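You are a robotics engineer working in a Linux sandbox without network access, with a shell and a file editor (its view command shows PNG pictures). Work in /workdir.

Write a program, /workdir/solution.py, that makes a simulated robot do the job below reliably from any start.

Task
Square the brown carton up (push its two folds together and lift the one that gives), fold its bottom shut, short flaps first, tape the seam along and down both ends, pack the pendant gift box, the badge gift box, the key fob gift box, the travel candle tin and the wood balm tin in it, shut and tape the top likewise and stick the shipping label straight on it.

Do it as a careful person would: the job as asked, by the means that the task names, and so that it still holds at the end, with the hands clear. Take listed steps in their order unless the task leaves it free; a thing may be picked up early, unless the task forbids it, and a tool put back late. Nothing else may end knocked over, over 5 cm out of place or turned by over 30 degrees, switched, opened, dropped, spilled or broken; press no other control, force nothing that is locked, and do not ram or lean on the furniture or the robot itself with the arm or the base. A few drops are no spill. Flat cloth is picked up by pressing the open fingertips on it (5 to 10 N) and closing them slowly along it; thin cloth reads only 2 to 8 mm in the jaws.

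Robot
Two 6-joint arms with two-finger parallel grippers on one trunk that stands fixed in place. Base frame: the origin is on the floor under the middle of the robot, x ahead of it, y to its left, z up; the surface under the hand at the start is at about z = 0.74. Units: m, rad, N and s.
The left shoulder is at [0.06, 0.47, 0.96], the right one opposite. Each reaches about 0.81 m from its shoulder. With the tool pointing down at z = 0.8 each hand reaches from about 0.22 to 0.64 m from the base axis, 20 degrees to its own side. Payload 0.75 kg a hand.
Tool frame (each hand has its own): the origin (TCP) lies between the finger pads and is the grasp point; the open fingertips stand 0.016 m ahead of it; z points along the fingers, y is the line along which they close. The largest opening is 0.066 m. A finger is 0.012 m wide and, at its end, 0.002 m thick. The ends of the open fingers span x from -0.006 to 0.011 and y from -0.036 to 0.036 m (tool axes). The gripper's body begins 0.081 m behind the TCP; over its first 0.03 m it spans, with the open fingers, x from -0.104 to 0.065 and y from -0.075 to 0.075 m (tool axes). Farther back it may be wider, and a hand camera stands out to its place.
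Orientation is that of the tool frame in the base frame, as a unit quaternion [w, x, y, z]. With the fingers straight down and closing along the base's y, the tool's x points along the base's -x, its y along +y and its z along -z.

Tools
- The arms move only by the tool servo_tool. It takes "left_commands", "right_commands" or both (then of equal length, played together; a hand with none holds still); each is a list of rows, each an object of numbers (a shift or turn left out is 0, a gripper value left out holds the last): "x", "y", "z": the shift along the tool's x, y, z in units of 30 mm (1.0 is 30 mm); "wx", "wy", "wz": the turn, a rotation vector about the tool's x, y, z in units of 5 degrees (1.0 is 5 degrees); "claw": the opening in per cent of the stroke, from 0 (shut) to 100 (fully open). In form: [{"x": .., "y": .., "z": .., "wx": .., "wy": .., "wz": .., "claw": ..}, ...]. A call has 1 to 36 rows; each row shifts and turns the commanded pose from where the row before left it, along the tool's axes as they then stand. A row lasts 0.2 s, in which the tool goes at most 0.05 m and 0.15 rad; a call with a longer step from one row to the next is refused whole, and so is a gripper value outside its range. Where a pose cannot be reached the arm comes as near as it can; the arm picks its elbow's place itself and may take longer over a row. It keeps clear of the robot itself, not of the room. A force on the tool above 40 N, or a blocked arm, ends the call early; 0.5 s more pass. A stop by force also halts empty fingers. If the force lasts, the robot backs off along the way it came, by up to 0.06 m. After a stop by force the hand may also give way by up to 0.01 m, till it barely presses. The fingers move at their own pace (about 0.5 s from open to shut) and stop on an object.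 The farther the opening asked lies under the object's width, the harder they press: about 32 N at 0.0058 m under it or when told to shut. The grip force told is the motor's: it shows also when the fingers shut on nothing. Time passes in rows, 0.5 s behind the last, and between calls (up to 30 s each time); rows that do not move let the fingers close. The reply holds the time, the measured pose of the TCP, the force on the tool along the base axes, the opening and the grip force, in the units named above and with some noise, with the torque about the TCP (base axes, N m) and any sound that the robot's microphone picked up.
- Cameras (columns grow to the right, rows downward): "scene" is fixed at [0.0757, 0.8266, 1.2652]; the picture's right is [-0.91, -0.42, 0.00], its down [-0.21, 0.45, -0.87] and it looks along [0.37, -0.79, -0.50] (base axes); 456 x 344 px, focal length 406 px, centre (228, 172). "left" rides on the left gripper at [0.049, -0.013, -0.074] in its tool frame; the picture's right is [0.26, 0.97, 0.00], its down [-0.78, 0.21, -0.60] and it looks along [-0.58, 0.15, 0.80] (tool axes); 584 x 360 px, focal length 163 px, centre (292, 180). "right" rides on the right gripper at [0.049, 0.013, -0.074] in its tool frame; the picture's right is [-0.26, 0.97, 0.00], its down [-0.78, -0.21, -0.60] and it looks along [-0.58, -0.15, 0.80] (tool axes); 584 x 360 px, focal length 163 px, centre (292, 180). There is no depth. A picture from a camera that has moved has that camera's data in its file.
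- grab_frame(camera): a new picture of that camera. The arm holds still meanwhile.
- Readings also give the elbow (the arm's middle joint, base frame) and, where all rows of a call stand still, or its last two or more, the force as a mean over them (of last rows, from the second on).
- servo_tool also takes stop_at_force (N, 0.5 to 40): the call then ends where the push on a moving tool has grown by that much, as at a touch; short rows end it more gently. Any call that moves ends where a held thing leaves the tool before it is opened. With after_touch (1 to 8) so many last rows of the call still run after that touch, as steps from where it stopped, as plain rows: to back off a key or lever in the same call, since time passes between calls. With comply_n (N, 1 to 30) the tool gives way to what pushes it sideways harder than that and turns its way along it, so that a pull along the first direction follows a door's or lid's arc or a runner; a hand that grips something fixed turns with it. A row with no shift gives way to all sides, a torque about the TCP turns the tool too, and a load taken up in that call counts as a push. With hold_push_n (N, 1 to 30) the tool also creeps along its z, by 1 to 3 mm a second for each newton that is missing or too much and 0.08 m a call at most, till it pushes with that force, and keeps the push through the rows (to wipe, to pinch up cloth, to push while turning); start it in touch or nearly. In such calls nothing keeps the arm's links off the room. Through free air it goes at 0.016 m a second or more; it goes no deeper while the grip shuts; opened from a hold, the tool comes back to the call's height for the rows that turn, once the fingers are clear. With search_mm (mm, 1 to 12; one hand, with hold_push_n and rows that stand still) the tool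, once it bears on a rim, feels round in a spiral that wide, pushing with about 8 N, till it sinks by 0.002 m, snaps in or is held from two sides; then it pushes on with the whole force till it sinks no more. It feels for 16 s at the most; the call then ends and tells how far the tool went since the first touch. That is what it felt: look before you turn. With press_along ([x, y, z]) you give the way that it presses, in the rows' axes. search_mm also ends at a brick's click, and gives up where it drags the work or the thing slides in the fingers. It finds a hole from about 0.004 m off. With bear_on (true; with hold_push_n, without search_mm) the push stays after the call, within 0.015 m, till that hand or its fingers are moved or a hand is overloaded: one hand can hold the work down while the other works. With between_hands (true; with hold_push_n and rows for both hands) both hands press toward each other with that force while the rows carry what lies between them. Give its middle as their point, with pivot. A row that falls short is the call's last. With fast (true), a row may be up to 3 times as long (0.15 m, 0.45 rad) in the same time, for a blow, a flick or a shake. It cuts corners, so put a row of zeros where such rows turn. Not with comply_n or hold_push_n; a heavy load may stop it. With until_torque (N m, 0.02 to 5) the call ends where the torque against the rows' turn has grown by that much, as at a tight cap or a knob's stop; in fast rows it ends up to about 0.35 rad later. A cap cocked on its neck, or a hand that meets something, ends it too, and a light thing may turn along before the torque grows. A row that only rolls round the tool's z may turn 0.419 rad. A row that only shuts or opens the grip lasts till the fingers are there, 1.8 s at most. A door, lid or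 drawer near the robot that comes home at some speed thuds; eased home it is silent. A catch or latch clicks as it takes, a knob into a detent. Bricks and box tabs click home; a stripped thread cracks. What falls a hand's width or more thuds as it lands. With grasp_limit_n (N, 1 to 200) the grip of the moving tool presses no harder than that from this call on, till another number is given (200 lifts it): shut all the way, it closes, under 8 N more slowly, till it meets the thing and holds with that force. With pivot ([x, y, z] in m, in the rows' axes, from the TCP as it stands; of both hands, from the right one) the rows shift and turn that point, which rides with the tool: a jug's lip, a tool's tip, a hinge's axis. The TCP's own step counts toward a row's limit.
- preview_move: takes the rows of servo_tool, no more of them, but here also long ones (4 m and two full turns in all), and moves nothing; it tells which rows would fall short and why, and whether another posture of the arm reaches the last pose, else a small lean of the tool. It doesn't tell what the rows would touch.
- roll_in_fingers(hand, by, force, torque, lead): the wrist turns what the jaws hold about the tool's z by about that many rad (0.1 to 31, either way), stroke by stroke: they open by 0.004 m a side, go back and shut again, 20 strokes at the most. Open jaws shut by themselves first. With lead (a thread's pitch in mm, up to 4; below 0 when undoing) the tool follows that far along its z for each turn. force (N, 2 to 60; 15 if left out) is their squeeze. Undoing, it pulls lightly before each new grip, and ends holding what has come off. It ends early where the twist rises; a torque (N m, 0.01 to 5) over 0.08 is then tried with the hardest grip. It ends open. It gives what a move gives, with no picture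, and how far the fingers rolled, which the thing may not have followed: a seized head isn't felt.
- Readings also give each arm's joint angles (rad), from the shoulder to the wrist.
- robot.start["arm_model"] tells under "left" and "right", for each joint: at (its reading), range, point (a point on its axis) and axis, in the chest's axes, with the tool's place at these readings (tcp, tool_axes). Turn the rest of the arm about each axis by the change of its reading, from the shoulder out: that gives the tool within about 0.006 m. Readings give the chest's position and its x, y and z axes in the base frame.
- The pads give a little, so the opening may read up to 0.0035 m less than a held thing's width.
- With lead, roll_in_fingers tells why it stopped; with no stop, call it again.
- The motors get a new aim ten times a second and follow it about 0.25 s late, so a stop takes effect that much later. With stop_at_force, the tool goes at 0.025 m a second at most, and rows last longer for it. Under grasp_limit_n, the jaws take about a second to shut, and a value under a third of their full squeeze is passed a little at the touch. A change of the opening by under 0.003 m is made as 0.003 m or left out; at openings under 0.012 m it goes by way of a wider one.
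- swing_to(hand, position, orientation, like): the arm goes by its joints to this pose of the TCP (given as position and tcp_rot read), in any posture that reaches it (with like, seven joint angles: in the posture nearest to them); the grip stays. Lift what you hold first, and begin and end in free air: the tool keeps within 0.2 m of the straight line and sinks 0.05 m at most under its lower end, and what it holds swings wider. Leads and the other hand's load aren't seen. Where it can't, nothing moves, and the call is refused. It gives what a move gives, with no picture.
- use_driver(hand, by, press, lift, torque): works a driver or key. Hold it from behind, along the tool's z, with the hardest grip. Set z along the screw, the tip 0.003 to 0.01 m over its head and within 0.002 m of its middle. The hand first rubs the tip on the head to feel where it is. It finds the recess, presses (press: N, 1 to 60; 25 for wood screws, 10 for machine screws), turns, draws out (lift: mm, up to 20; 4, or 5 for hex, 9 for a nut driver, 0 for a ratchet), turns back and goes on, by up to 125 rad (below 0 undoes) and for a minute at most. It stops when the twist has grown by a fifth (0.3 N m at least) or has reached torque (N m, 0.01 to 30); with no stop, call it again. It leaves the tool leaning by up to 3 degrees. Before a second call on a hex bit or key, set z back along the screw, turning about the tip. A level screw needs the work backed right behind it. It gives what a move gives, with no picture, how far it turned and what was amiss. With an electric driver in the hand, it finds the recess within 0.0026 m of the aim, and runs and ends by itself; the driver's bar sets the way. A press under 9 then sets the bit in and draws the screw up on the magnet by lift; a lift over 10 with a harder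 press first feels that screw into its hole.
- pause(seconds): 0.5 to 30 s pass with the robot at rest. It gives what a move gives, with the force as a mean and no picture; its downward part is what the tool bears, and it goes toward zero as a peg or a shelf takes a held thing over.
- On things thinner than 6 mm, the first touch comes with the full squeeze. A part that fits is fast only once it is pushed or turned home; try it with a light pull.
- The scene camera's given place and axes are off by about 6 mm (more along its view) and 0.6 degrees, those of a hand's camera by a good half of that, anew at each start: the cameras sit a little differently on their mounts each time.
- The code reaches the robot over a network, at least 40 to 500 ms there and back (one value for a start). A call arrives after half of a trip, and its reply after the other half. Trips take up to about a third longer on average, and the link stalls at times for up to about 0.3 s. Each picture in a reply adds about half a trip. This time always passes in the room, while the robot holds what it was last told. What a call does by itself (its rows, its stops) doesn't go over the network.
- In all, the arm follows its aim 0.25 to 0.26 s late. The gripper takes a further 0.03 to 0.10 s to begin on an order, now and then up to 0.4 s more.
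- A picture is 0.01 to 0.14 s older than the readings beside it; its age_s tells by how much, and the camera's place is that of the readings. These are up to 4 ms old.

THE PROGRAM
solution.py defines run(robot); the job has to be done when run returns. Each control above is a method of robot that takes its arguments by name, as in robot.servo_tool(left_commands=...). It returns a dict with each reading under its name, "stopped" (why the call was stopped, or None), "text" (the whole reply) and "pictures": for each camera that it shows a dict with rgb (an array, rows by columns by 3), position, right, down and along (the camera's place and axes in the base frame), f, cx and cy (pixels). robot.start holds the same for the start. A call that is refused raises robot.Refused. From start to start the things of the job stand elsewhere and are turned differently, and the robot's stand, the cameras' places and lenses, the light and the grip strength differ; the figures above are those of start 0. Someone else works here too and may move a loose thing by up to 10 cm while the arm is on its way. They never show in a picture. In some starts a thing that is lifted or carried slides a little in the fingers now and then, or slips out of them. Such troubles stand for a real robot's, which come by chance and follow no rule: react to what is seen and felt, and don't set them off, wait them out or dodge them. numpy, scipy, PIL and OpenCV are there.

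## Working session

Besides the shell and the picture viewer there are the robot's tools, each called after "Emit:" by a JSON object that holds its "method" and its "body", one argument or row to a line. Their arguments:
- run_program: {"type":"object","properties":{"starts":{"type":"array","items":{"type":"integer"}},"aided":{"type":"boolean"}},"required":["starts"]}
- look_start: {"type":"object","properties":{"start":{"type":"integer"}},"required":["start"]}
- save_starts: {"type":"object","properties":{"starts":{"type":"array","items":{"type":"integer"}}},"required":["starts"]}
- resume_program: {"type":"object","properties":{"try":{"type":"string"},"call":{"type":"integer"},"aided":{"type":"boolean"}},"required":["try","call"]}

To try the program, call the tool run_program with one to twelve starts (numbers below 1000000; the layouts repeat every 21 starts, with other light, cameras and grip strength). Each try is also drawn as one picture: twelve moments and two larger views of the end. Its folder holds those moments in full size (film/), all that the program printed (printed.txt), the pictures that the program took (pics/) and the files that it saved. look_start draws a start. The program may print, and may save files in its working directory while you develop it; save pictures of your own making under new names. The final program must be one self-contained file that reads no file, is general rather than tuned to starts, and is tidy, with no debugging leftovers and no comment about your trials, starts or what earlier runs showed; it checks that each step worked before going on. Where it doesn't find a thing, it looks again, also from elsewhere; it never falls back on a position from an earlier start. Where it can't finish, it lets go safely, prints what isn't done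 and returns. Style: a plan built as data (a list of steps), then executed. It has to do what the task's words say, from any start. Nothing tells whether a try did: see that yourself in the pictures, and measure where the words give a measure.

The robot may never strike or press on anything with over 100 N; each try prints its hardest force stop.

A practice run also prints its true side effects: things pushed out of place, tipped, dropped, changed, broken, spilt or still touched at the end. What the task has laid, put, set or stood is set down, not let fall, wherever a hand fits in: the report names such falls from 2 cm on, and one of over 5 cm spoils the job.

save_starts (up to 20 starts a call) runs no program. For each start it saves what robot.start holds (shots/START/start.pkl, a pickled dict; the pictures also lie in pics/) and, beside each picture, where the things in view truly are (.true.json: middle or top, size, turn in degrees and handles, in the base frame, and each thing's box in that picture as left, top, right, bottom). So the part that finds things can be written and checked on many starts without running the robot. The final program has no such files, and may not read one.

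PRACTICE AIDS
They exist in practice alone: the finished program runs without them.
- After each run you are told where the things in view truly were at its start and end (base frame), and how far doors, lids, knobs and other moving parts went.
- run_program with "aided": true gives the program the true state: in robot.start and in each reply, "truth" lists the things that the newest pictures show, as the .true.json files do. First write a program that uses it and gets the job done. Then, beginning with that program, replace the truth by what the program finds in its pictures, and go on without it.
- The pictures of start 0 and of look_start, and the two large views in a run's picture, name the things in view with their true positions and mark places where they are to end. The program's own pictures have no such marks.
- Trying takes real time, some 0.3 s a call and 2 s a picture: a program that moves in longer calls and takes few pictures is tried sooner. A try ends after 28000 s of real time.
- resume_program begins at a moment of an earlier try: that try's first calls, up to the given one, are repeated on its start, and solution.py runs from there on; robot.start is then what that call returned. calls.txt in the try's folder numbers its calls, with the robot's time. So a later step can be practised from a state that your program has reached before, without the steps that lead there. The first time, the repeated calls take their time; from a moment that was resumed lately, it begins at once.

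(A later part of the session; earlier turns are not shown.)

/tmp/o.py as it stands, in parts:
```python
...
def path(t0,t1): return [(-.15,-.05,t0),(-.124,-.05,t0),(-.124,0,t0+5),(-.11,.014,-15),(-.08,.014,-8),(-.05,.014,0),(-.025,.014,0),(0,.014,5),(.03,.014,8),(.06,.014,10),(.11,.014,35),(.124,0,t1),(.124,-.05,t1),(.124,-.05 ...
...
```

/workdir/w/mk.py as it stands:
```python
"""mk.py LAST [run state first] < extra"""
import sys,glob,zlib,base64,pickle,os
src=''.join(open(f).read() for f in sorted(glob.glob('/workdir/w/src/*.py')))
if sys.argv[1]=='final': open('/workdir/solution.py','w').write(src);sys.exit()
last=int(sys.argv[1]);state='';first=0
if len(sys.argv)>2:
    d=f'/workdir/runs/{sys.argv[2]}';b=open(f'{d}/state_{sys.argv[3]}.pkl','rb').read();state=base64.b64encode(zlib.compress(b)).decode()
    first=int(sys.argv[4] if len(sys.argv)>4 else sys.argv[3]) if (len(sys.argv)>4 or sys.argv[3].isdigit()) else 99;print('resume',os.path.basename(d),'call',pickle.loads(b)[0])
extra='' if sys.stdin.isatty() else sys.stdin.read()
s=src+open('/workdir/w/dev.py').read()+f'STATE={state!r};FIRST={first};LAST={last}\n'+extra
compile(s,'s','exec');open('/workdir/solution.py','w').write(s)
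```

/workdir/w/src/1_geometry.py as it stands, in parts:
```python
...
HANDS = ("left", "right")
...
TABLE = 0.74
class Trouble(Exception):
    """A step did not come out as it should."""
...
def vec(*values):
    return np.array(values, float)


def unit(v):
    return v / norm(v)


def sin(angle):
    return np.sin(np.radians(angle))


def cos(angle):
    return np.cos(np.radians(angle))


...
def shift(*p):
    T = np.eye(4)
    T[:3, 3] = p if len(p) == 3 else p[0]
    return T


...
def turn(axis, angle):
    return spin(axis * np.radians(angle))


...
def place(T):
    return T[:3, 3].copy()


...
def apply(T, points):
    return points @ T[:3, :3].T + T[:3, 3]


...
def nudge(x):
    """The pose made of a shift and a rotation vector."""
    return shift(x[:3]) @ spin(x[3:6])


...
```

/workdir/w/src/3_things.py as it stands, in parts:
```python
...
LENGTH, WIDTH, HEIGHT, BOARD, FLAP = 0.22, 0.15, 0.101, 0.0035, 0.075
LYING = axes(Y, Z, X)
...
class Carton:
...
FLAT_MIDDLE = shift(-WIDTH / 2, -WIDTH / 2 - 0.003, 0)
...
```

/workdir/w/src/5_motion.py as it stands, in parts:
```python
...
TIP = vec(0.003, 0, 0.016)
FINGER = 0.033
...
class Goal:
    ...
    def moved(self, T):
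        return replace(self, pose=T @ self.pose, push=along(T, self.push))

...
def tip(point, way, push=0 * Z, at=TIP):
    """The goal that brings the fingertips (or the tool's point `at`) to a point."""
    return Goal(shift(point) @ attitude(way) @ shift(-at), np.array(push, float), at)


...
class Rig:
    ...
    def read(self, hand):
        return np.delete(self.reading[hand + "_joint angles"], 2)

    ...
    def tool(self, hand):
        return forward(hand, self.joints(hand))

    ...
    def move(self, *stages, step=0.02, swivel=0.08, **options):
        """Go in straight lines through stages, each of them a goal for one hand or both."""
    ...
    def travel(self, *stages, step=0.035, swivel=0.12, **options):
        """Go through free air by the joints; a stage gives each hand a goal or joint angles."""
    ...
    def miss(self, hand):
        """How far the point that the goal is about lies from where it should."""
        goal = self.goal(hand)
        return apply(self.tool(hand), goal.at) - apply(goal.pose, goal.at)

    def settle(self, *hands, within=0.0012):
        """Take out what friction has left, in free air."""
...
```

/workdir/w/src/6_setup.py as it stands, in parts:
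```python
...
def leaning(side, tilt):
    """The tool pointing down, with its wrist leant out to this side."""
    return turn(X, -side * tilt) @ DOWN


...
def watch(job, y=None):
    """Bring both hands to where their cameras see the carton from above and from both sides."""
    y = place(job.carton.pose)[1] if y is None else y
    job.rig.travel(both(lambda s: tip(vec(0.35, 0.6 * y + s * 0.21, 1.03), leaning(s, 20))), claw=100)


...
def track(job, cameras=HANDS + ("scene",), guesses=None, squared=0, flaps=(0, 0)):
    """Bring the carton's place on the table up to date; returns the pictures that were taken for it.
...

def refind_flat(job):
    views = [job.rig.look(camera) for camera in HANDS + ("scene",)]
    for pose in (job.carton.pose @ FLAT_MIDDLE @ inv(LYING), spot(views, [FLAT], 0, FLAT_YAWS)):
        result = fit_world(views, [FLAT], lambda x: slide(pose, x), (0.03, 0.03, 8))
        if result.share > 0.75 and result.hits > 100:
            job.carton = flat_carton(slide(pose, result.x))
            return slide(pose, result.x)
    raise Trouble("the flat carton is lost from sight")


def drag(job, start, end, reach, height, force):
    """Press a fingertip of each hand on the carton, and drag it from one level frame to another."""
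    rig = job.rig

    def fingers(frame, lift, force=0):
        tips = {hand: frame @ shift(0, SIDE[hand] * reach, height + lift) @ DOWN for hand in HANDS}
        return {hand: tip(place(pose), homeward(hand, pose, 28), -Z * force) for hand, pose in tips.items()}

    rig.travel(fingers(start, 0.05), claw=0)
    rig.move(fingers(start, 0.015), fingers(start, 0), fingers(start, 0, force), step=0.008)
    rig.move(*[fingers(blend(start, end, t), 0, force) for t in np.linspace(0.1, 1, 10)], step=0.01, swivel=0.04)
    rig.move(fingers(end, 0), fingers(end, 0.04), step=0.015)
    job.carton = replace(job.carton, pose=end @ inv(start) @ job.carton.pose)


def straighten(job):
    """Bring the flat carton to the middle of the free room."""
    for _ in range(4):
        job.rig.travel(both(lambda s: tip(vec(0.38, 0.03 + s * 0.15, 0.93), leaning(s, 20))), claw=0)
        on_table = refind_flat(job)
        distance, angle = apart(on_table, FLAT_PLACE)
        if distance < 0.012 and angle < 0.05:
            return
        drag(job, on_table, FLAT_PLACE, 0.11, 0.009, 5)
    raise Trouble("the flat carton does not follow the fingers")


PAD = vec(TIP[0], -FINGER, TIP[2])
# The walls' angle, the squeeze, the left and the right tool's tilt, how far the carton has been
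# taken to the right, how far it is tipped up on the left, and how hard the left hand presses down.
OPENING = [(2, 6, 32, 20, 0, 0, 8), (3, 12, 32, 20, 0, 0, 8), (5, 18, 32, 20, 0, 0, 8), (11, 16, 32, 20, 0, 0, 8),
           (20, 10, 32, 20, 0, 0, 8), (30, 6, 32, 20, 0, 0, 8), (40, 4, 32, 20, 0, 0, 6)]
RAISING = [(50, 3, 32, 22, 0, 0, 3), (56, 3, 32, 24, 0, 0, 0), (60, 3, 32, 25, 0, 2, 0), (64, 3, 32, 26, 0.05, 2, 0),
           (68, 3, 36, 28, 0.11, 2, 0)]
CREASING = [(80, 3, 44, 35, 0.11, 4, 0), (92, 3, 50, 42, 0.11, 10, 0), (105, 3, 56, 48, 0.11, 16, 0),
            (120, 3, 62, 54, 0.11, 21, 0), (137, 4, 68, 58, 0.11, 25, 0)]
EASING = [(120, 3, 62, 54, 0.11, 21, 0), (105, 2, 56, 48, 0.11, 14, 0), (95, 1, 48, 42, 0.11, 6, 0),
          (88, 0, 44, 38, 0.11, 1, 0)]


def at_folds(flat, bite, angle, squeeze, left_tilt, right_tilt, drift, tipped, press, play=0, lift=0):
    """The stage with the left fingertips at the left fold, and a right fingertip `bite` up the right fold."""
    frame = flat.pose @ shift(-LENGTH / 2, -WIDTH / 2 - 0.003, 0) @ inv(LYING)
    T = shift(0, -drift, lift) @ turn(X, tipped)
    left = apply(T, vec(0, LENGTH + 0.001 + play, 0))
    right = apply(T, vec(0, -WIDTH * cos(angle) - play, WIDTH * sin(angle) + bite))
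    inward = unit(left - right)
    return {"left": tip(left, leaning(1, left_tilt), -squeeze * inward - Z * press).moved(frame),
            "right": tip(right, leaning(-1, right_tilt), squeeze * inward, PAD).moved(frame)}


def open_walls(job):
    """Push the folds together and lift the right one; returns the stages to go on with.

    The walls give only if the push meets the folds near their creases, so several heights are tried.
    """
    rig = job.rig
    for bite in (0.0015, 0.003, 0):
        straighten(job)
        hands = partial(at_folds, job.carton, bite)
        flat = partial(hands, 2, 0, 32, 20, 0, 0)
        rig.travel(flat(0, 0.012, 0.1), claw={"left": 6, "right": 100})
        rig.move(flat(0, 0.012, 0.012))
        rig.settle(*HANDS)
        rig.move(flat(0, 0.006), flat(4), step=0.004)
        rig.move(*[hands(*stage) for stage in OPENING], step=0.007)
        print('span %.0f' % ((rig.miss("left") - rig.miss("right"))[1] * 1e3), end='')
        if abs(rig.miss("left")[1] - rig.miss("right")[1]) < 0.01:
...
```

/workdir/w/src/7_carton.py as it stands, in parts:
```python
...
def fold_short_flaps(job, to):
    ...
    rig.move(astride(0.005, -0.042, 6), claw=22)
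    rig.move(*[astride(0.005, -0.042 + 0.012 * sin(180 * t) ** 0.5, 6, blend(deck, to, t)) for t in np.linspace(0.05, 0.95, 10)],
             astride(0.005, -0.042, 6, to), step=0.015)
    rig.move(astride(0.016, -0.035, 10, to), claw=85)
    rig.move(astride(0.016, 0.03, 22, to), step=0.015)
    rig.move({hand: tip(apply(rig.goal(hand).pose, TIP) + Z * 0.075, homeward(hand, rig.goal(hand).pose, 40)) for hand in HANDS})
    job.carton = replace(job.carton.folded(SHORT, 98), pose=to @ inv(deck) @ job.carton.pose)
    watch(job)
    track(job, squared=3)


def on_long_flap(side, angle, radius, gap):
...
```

```bash
cd /workdir; cat w/src/1_* w/src/3_* w/src/4_*
```

```text
"""Set a flat carton up, pack five things in it, tape it shut and label it.

The job is the list PLAN at the end of this file. Lengths are in m, forces in N, poses are
4 x 4 matrices in the base frame, and angles are in degrees except for joint angles.
"""
from contextlib import suppress
from dataclasses import dataclass, field, replace
from functools import partial
from itertools import product

import cv2
import numpy as np
from numpy.linalg import inv, norm
from scipy.spatial.transform import Rotation

X, Y, Z = np.eye(3)
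HANDS = ("left", "right")
SIDE = {"left": 1, "right": -1}
TABLE = 0.74


class Trouble(Exception):
    """A step did not come out as it should."""


class Blocked(Trouble):
    """A move was stopped on its way."""


# ---------------------------------------------------------------- geometry

def vec(*values):
    return np.array(values, float)


def unit(v):
    return v / norm(v)


def sin(angle):
    return np.sin(np.radians(angle))


def cos(angle):
    return np.cos(np.radians(angle))


def wrap(angle, period=360):
    return (angle + period / 2) % period - period / 2


def heading(v):
    return np.degrees(np.arctan2(v[1], v[0]))


def shift(*p):
    T = np.eye(4)
    T[:3, 3] = p if len(p) == 3 else p[0]
    return T


def spin(w):
    """The turn by a rotation vector (rad)."""
    T = np.eye(4)
    T[:3, :3] = cv2.Rodrigues(np.asarray(w, float))[0]
    return T


def turn(axis, angle):
    return spin(axis * np.radians(angle))


def turn_about(point, axis, angle):
    return shift(point) @ turn(axis, angle) @ shift(-point)


def axes(x, y, z):
    T = np.eye(4)
    T[:3, :3] = np.column_stack([x, y, z])
    return T


def pointing(z, x):
    """Axes with this z, and with their x as near as can be to this x."""
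    z = unit(z)
    x = unit(x - z * (x @ z))
    return axes(x, np.cross(z, x), z)


def place(T):
    return T[:3, 3].copy()


def attitude(T):
    return shift(-place(T)) @ T


def apply(T, points):
    return points @ T[:3, :3].T + T[:3, 3]


def along(T, v):
    return T[:3, :3] @ v


def rotvec(T):
    return Rotation.from_matrix(T[:3, :3]).as_rotvec()


def nudge(x):
    """The pose made of a shift and a rotation vector."""
    return shift(x[:3]) @ spin(x[3:6])


def slide(T, x):
    """T shifted on the table by x[0] and x[1] and turned by x[2] about its own middle."""
    return shift(x[0], x[1], 0) @ turn_about(place(T), Z, x[2]) @ T


def blend(A, B, t):
    return shift((1 - t) * place(A) + t * place(B)) @ attitude(A) @ spin(t * rotvec(inv(A) @ B))


def apart(A, B):
    """Distance (m) and angle (rad) between two poses."""
    return norm(place(A) - place(B)), norm(rotvec(inv(A) @ B))


DOWN = axes(-X, Y, -Z)


# ---------------------------------------------------------------- kinematics

SHOULDER = {"left": vec(0.06, 0.47, 0.96), "right": vec(0.06, -0.47, 0.96)}
JOINT_SIGN = {"left": vec(-1, 1, 1, -1, 1, -1), "right": np.ones(6)}
JOINT_LOW = vec(-3.054, -1.815, 0.035, -3.054, -1.833, -3.054)
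JOINT_HIGH = vec(3.054, 1.222, 3.107, 3.054, 2.199, 3.054)
UPPER_ARM, FOREARM, HAND = vec(0.06, 0, 0.3), 0.3, 0.2
FLANGE = axes(-Z, Y, X)


def chain(hand, q):
    """The tool's pose, and a point on each joint's axis with that axis."""
    T, points, lines = shift(SHOULDER[hand]), [], []
    links = (0 * X, UPPER_ARM, X * FOREARM, 0 * X, 0 * X, X * HAND)
    angles = q * JOINT_SIGN[hand] - vec(0, 0, np.pi / 2, 0, 0, 0)
    for axis, angle, link, sign in zip((Z, Y, Y, X, Y, X), angles, links, JOINT_SIGN[hand]):
        points.append(T[:3, 3])
        lines.append(along(T, axis) * sign)
        T = T @ spin(axis * angle) @ shift(link)
    return T @ FLANGE, np.array(points), np.array(lines)


def forward(hand, q):
    return chain(hand, q)[0]


def inverse(hand, T, near):
    """The joint angles for a tool pose, with the wrist bent the same way as in `near`."""
    wrist = apply(T, -Z * HAND) - SHOULDER[hand]
    upper, lean = norm(UPPER_ARM), np.arctan2(UPPER_ARM[0], UPPER_ARM[2])
    bend = np.arccos(np.clip((wrist @ wrist - upper**2 - FOREARM**2) / (2 * upper * FOREARM), -1, 0.97))
    dip = np.arctan2(-wrist[2], norm(wrist[:2]))
    pitch = dip - np.arctan2(FOREARM * np.sin(bend), upper + FOREARM * np.cos(bend))
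    yaw = np.arctan2(wrist[1], wrist[0])
    M = inv(spin(Z * yaw) @ spin(Y * (pitch + bend))) @ T @ inv(FLANGE)
    s = 1 if near[4] > 0 else -1
    return JOINT_SIGN[hand] * vec(
        yaw, pitch + np.pi / 2 - lean, bend + lean, np.arctan2(s * M[1, 0], -s * M[2, 0]),
        s * np.arccos(np.clip(M[0, 0], -1, 1)), np.arctan2(s * M[0, 1], s * M[0, 2]))


def torques(hand, q, point, force):
    """The joint torques that a force at a point of the tool frame makes."""
    T, points, lines = chain(hand, q)
    return np.cross(lines, apply(T, point) - points) @ force


# ---------------------------------------------------------------- the things

# The carton's frame lies in its middle: x along the seam, y across it, z from bottom to top.
LENGTH, WIDTH, HEIGHT, BOARD, FLAP = 0.22, 0.15, 0.101, 0.0035, 0.075
LYING = axes(Y, Z, X)
LONG, SHORT = (0, 2), (1, 3)


@dataclass
class Carton:
    pose: np.ndarray
    squared: float = 2
    flaps: dict = field(default_factory=dict)

    def boards(self):
        """Corners of the walls and flaps; flaps maps (end, wall) to the angle it is folded in by."""
        rise = WIDTH * vec(-cos(self.squared), sin(self.squared), 0)
        ring = [vec(-LENGTH / 2, -WIDTH / 2, 0), vec(LENGTH / 2, -WIDTH / 2, 0)]
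        ring += [ring[1] + rise, ring[0] + rise]
        boards = []
        for wall in range(4):
            a, b = ring[wall], ring[(wall + 1) % 4]
            half, short = norm(b - a) / 2, wall % 2
            T = self.pose @ shift((a + b) / 2) @ turn(Z, heading(b - a))
            thick = (-BOARD / 2, BOARD / 2) if short else (-BOARD + 0.0005, 0.0005)
            hinge, inset = (0.0475, 0.004) if short else (0.051, 0.0035)
            boards.append(apply(T, block((-half, half), thick, (-HEIGHT / 2, HEIGHT / 2))))
            for end in (-1, 1):
                F = T @ shift(0, sum(thick) / 2, end * hinge) @ turn(X, -end * self.flaps.get((end, wall), 0))
                boards.append(apply(F, block((inset - half, half - inset), (-BOARD / 2, BOARD / 2), (0, end * FLAP))))
        return boards

    def corners(self):
        return np.vstack(self.boards())

    def deck(self):
        """Level axes in the carton's middle, with y along the seam and to the robot's left."""
        return shift(apply(self.pose, -X * WIDTH / 2 * cos(self.squared))) @ turn(Z, heading(self.pose[:3, 0]) - 90)

    def upper_end(self):
        return 1 if self.pose[2, 2] > 0 else -1

    def long_flaps(self):
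        return np.array([self.flaps.get((self.upper_end(), wall), 0) for wall in LONG])

    def folded(self, walls, angle):
        """The carton with the upper flaps of these walls at this angle."""
        return replace(self, flaps={**self.flaps, **{(self.upper_end(), wall): angle for wall in walls}})


CARTON = Shape("card", [(board, CUBE_EDGES) for board in Carton(np.eye(4)).boards()])
FLAT_MIDDLE = shift(-WIDTH / 2, -WIDTH / 2 - 0.003, 0)
FLAT = Shape("card", [(board, CUBE_EDGES) for board in Carton(LYING @ inv(FLAT_MIDDLE)).boards()])
FLAT_YAWS = range(-75, 76, 3)


def flat_carton(on_table):
    """The flat carton with the middle of its outline at this pose."""
    return Carton(on_table @ LYING @ inv(FLAT_MIDDLE))


@dataclass
class Thing:
    """Something that lies on the table; its frame is `height` above it."""
    name: str
    shapes: list
    height: float
    yaws: range
    width: float = 0
    symmetry: int = 360

    def outline(self, pose):
        return np.vstack([shape.points(apply(pose, shape.corners)) for shape in self.shapes])

    def match(self, view, pose):
        """How well the thing fits the picture near this pose, from 0 to 1, and where it fits best."""
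        result = fit_world([view], self.shapes, lambda x: slide(pose, x), (0.02, 0.02, 10), reaches=(12, 12, 8, 6, 4, 4))
        return result.share * (result.hits >= 12), slide(pose, result.x)

    def shows(self, view, pose):
        """Whether the thing's colour fills its outline at this pose."""
        shape = self.shapes[0]
        mask = shape.draw(view, view.local(apply(pose, shape.corners)))
        print('   shows %.2f' % ((COLOURS[shape.colour](view.u, view.v, view.bright) * mask).sum() / (mask.sum() + 1)), end='')
        return (COLOURS[shape.colour](view.u, view.v, view.bright) * mask).sum() > 0.25 * mask.sum()

    def find(self, view, expected=None):
        """The thing's pose, or None if it is not in sight."""
        share, pose = (0, None) if expected is None else self.match(view, expected)
        if share < 0.7:
            rough = spot([view], self.shapes, self.height, self.yaws)
            share, pose = max([(share, pose)] + [self.match(view, slide(rough, (0, 0, yaw))) for yaw in (0, 25, -25, 90)],
                              key=lambda pair: pair[0])
        return pose if share > 0.55 else None


def gift_box(name, colour, *size):
    parts = [box(*[(-side / 2, side / 2) for side in size])]
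    return Thing(name, [Shape(colour, parts, 0.004)], size[2] / 2, range(-90, 90, 10), size[1], 90 if size[0] == size[1] else 180)


def tin(name, colour, radius, height):
    """A tin is known by the coloured disc on its lid."""
    return Thing(name, [Shape(colour, [drum(0, 0, radius - 0.0027, (height / 2,))], 0.004)], height / 2, range(1), 2 * radius, 20)


PENDANT = gift_box("pendant gift box", "teal", 0.06, 0.045, 0.026)
BADGE = gift_box("badge gift box", "yellow", 0.052, 0.052, 0.032)
KEY_FOB = gift_box("key fob gift box", "purple", 0.075, 0.046, 0.022)
CANDLE = tin("travel candle tin", "pink", 0.025, 0.038)
BALM = tin("wood balm tin", "green", 0.0225, 0.024)

# The tape gun's frame lies in the middle of its handle: x toward the roller, y toward the roll.
HANDLE = prism([(a * y, a * z) for a in (1, -1) for y, z in ((0.01, -0.012), (0.01, 0.012), (0.006, 0.016), (-0.006, 0.016))],
               (-0.058, 0.07))
HUB = vec(0.129, 0.026, 0)
HANDLE_AND_HUB = Shape("red", [(np.roll(HANDLE[0], 1, 1), HANDLE[1]), drum(*HUB[:2], 0.0365, (0.0245,))], 0.003)
TAPE_ROLL = Shape("orange", [drum(*HUB[:2], 0.053, (-0.024, 0.024))])
GUN = Thing("red tape gun", [HANDLE_AND_HUB, TAPE_ROLL], 0.029, range(-180, 180, 6))
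ROLLER, ROLLER_RADIUS = vec(0.2335, -0.032, 0), 0.013
GUN_WEIGHT, GUN_BALANCE = 4.5, vec(0.115, 0.015, 0)

# The label's frame lies in its middle, with y from its free end toward the back of the feeder.
LABEL_HALF = vec(0.038, 0.057)
PAPER = Shape("white", [prism(LABEL_HALF * vec((1, 1), (-1, 1), (-1, -1), (1, -1)), (0,))], 0.004)
FEEDER = Shape("slate", [box((-0.058, 0.058), (-0.023, 0.083), (-0.073, -0.002))], 0.012)
LABEL = Thing("shipping label", [PAPER, FEEDER], 0.075, range(-170, -9, 10))
THINGS = (PENDANT, BADGE, KEY_FOB, CANDLE, BALM, GUN, LABEL)


def fingertip(side):
    tip = block((-0.002, 0.0083), side * vec(0.0334, 0.0337), (0.0158,))
    root = block((-0.0073, 0.0143), side * vec(0.0336, 0.047), (-0.014,))
    return np.vstack([tip, root]), [(0, 1), (0, 2), (1, 3), (2, 3), (0, 4), (1, 5), (2, 6), (3, 7)]


OPEN_FINGERS = Shape("dark", [fingertip(1), fingertip(-1)], step=0.002)


# ---------------------------------------------------------------- calibration

@dataclass
class Calibration:
    """What the joint readings and the cameras' told poses are off by."""
    offset: dict = field(default_factory=lambda: {hand: np.zeros(6) for hand in HANDS})
    mount: dict = field(default_factory=lambda: {name: np.eye(4) for name in HANDS + ("scene",)})

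    SPREAD = 2 * ([0.03, 0.01, 0.01, 0.07, 0.03, 0.07] + [0.004] * 3 + [0.005] * 3) + [0.008] * 3 + [0.01] * 3

    @classmethod
    def of(cls, x):
        return cls({"left": x[:6], "right": x[12:18]},
                   {"left": nudge(x[6:12]), "right": nudge(x[18:24]), "scene": nudge(x[24:30])})

    def tool(self, view):
        return forward(view.camera, view.joints + self.offset[view.camera])

    def in_tool(self, view):
        return view.in_tool @ self.mount[view.camera]

    def pose(self, view):
        if view.camera == "scene":
            return view.told @ self.mount["scene"]
        return self.tool(view) @ self.in_tool(view)


def calibrate(views):
    """Fit the arms' and cameras' errors to pictures of the flat carton and the open fingers."""
    rough, cache = spot(views, [FLAT], 0, FLAT_YAWS), {}

    def state(x):
        if x.tobytes() not in cache:
            cache.clear()
            cache[x.tobytes()] = Calibration.of(x), apply(slide(rough, x[30:]), FLAT.corners)
        return cache[x.tobytes()]

    def carton_in(view):
        return Sighting(view, FLAT, lambda x: apply(inv(state(x)[0].pose(view)), state(x)[1]))

    def fingers_in(view):
        return Sighting(view, OPEN_FINGERS, lambda x: apply(inv(state(x)[0].in_tool(view)), OPEN_FINGERS.corners))

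    sightings = [carton_in(v) for v in views] + [fingers_in(v) for v in views if v.camera != "scene"]
    result = fit(sightings, Calibration.SPREAD + [0.03, 0.03, 6], reaches=(40, 40, 30, 20, 12, 8, 5, 4, 4))
    if result.share < 0.75:
        raise Trouble("the pictures of the flat carton do not agree")
    return Calibration.of(result.x), flat_carton(slide(rough, result.x[30:]))
```

```bash
cd /workdir; cat w/rep.py; cat > /tmp/ed.py <<'EOF'
import sys;sys.path.insert(0,'/workdir/w')
from rep import *
f='/workdir/w/src/6_setup.py'
s=open(f).read()
a=s.index('def refind_flat');b=s.index('def drag(')
s=s[:a]+s[b:]
s=s.replace("        on_table = refind_flat(job)\n","        track(job, squared=3)\n        on_table = job.carton.pose @ FLAT_MIDDLE @ inv(LYING)\n")
s=s.replace("if distance < 0.012 and angle < 0.05:","if distance < 0.012 and angle < 0.05 or job.carton.squared > 15:")
a=s.index('PAD = vec(')
s=s[:a]+'''PAD = vec(TIP[0], -FINGER, TIP[2])
# The walls' angle, the squeeze, how hard the left hand presses down, the left and the right tool's
# tilt, how far the carton has been taken to the right, and how far it is tipped up on the left.
OPENING = [(11, 15, 6), (20, 10, 8), (30, 6, 8), (40, 4, 6)]
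RAISING = [(50, 3, 3, 32, 22), (56, 3, 0, 32, 24), (60, 3, 0, 32, 25, 0, 2), (64, 3, 0, 32, 26, 0.05, 2),
           (68, 3, 0, 36, 28, 0.11, 2)]
CREASING = [(80, 3, 0, 44, 35, 0.11, 4), (92, 3, 0, 50, 42, 0.11, 10), (105, 3, 0, 56, 48, 0.11, 16),
            (120, 3, 0, 62, 54, 0.11, 21), (137, 4, 0, 68, 58, 0.11, 25)]
EASING = [(120, 3, 0, 62, 54, 0.11, 21), (105, 2, 0, 56, 48, 0.11, 14), (95, 1, 0, 48, 42, 0.11, 6),
          (88, 0, 0, 44, 38, 0.11, 1)]


def at_folds(carton, angle, squeeze=0, press=0, left_tilt=32, right_tilt=20, drift=0, tipped=0, bite=-0.001, play=0, lift=0):
    """The stage with the left fingertips at the left fold, and a right fingertip `bite` up the right fold."""
    frame = carton.pose @ shift(-LENGTH / 2, -WIDTH / 2 - 0.003, 0) @ inv(LYING)
    T = shift(0, -drift, lift) @ turn(X, tipped)
    left = apply(T, vec(0, LENGTH + 0.001 + play, 0))
    right = apply(T, vec(0, -WIDTH * cos(angle) - play, WIDTH * sin(angle) + bite))
    inward = unit(left - right)
    return {"left": tip(left, leaning(1, left_tilt), -squeeze * inward - Z * press).moved(frame),
            "right": tip(right, leaning(-1, right_tilt), squeeze * inward, PAD).moved(frame)}


def push_folds(job, height):
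    """Push the flat carton's folds together, with the right fingertip this high over the table as it feels it.

    Pushed lower, the carton is as stiff as a plate; pushed higher, it slips under the finger.
    """
    rig, hands = job.rig, partial(at_folds, job.carton)
    touch = hands(2, 0, 4, bite=-WIDTH * sin(2), play=0.012)
    touch["right"].push = -4 * Z
    rig.move(touch, step=0.004)
    table = apply(rig.tool("right"), PAD)[2]
    bite = table - TABLE + height - 0.008
    for _ in range(6):
        rig.move(hands(2, 0, 4, bite=bite, play=0.012), step=0.004)
        rig.settle("right", within=0.0007)
        rig.move(hands(2, 0, 4, bite=bite, play=0.002), hands(2, 5, 6, bite=bite), step=0.004)
        too_high = apply(rig.tool("right"), PAD)[2] - table - height
        print(' h%.1f' % ((too_high + height) * 1e3), end='')
        if abs(too_high) < 0.0008:
            break
        bite -= 0.7 * too_high
        rig.move(hands(2, 0, 4, bite=bite, play=0.004), step=0.004)
    for squeeze in (9, 13, 17):
        rig.move(hands(5, squeeze, 6, bite=bite), step=0.004)


def open_walls(job):
    """Push the folds together and lift the right one, till the walls stand half open."""
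    rig, height = job.rig, 0.008
    for _ in range(4):
        straighten(job)
        hands, start = partial(at_folds, job.carton), max(job.carton.squared, 2)
        rig.travel(hands(start, play=0.012, lift=0.1), claw={"left": 0, "right": 100})
        rig.move(hands(start, play=0.012, lift=0.012))
        rig.settle(*HANDS)
        if start < 6:
            push_folds(job, height)
        else:
            rig.move(hands(start, 0, 4, play=0.012), hands(start, 5, 6), step=0.004)
        rig.move(*[hands(max(angle, start), *forces) for angle, *forces in OPENING], step=0.007)
        too_wide = rig.miss("left")[1] - rig.miss("right")[1] - 0.004
        print(' span %.0f' % (too_wide * 1e3 + 4), end='')
        if abs(too_wide) < 0.007:
            return
        height += 0.001 * np.sign(too_wide)
        rig.move(*[hands(angle, 3, 4) for angle in (30, 20, 10, 2)], hands(2, play=0.012), hands(2, play=0.012, lift=0.1), step=0.008)
    raise Trouble("the walls do not open")


def square_up(job):
    """Push the walls well past square, since they spring back, and let them return gently."""
    rig = job.rig
    open_walls(job)
    for stages in (RAISING, CREASING, EASING):
        rig.move(*[at_folds(job.carton, *stage) for stage in stages], step=0.007, swivel=0.05)
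    rig.nudge(left=vec(0, 0.012, 0.03), step=0.004)
    rig.nudge(left=vec(0, 0.08, 0.1))
    rig.nudge(right=vec(0, 0.06, 0), step=0.004)
    rig.nudge(right=vec(0, -0.01, 0.015), step=0.003)
    rig.nudge(right=vec(0, -0.04, 0.07))
    pose = shift(-0.06 * Y) @ job.carton.pose
    watch(job, place(pose)[1])
    track(job, guesses=[Carton(pose, angle) for angle in (86, 70, 50)], squared=8)
    if job.carton.squared < 65:
        raise Trouble("the walls have sprung back")
'''
open(f,'w').write(s)
EOF
python3 /tmp/ed.py; python3 w/mk.py 3 </dev/null; cat /tmp/d.py; ls runs | tail -12
```

```text
import glob
def rep(f,*pairs):
    f=glob.glob(f'/workdir/w/src/{f}*')[0] if '.' not in f else '/workdir/w/'+f
    s=open(f).read()
    for a,b in zip(pairs[::2],pairs[1::2]):
        assert a in s,(f,a)
        s=s.replace(a,b)
    open(f,'w').write(s)
def between(f,a,b,new):
    f=glob.glob(f'/workdir/w/src/{f}*')[0];s=open(f).read();i=s.index(a);j=s.index(b,i) if b else len(s)
    open(f,'w').write(s[:i]+new+s[j:])
exec(open('/workdir/w/dry.py').read()); job=load(sys.argv[1],sys.argv[2])
for name,a,*args in PLAN[int(sys.argv[3] if len(sys.argv)>3 else sys.argv[2]):S.LAST+1]:
    print(name)
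    try: a(job,*args)
    except Trouble as e:
        import traceback;print('TROUBLE',e,[f.lineno for f in traceback.extract_tb(e.__traceback__)])

if hasattr(S,'extra'):
    try: S.extra(job)
    except Trouble as e:
        import traceback;print('TROUBLE',e,[f.lineno for f in traceback.extract_tb(e.__traceback__)])
if len(sys.argv)>4: print(apply(job.rig.goal('right').pose,BODY).round(3)[4::4]*1e3)
094_start11
095_start11
096_start1
096_start10
096_start11
096_start12
096_start2
096_start3
097_start1
097_start11
097_start12
097_start3
```

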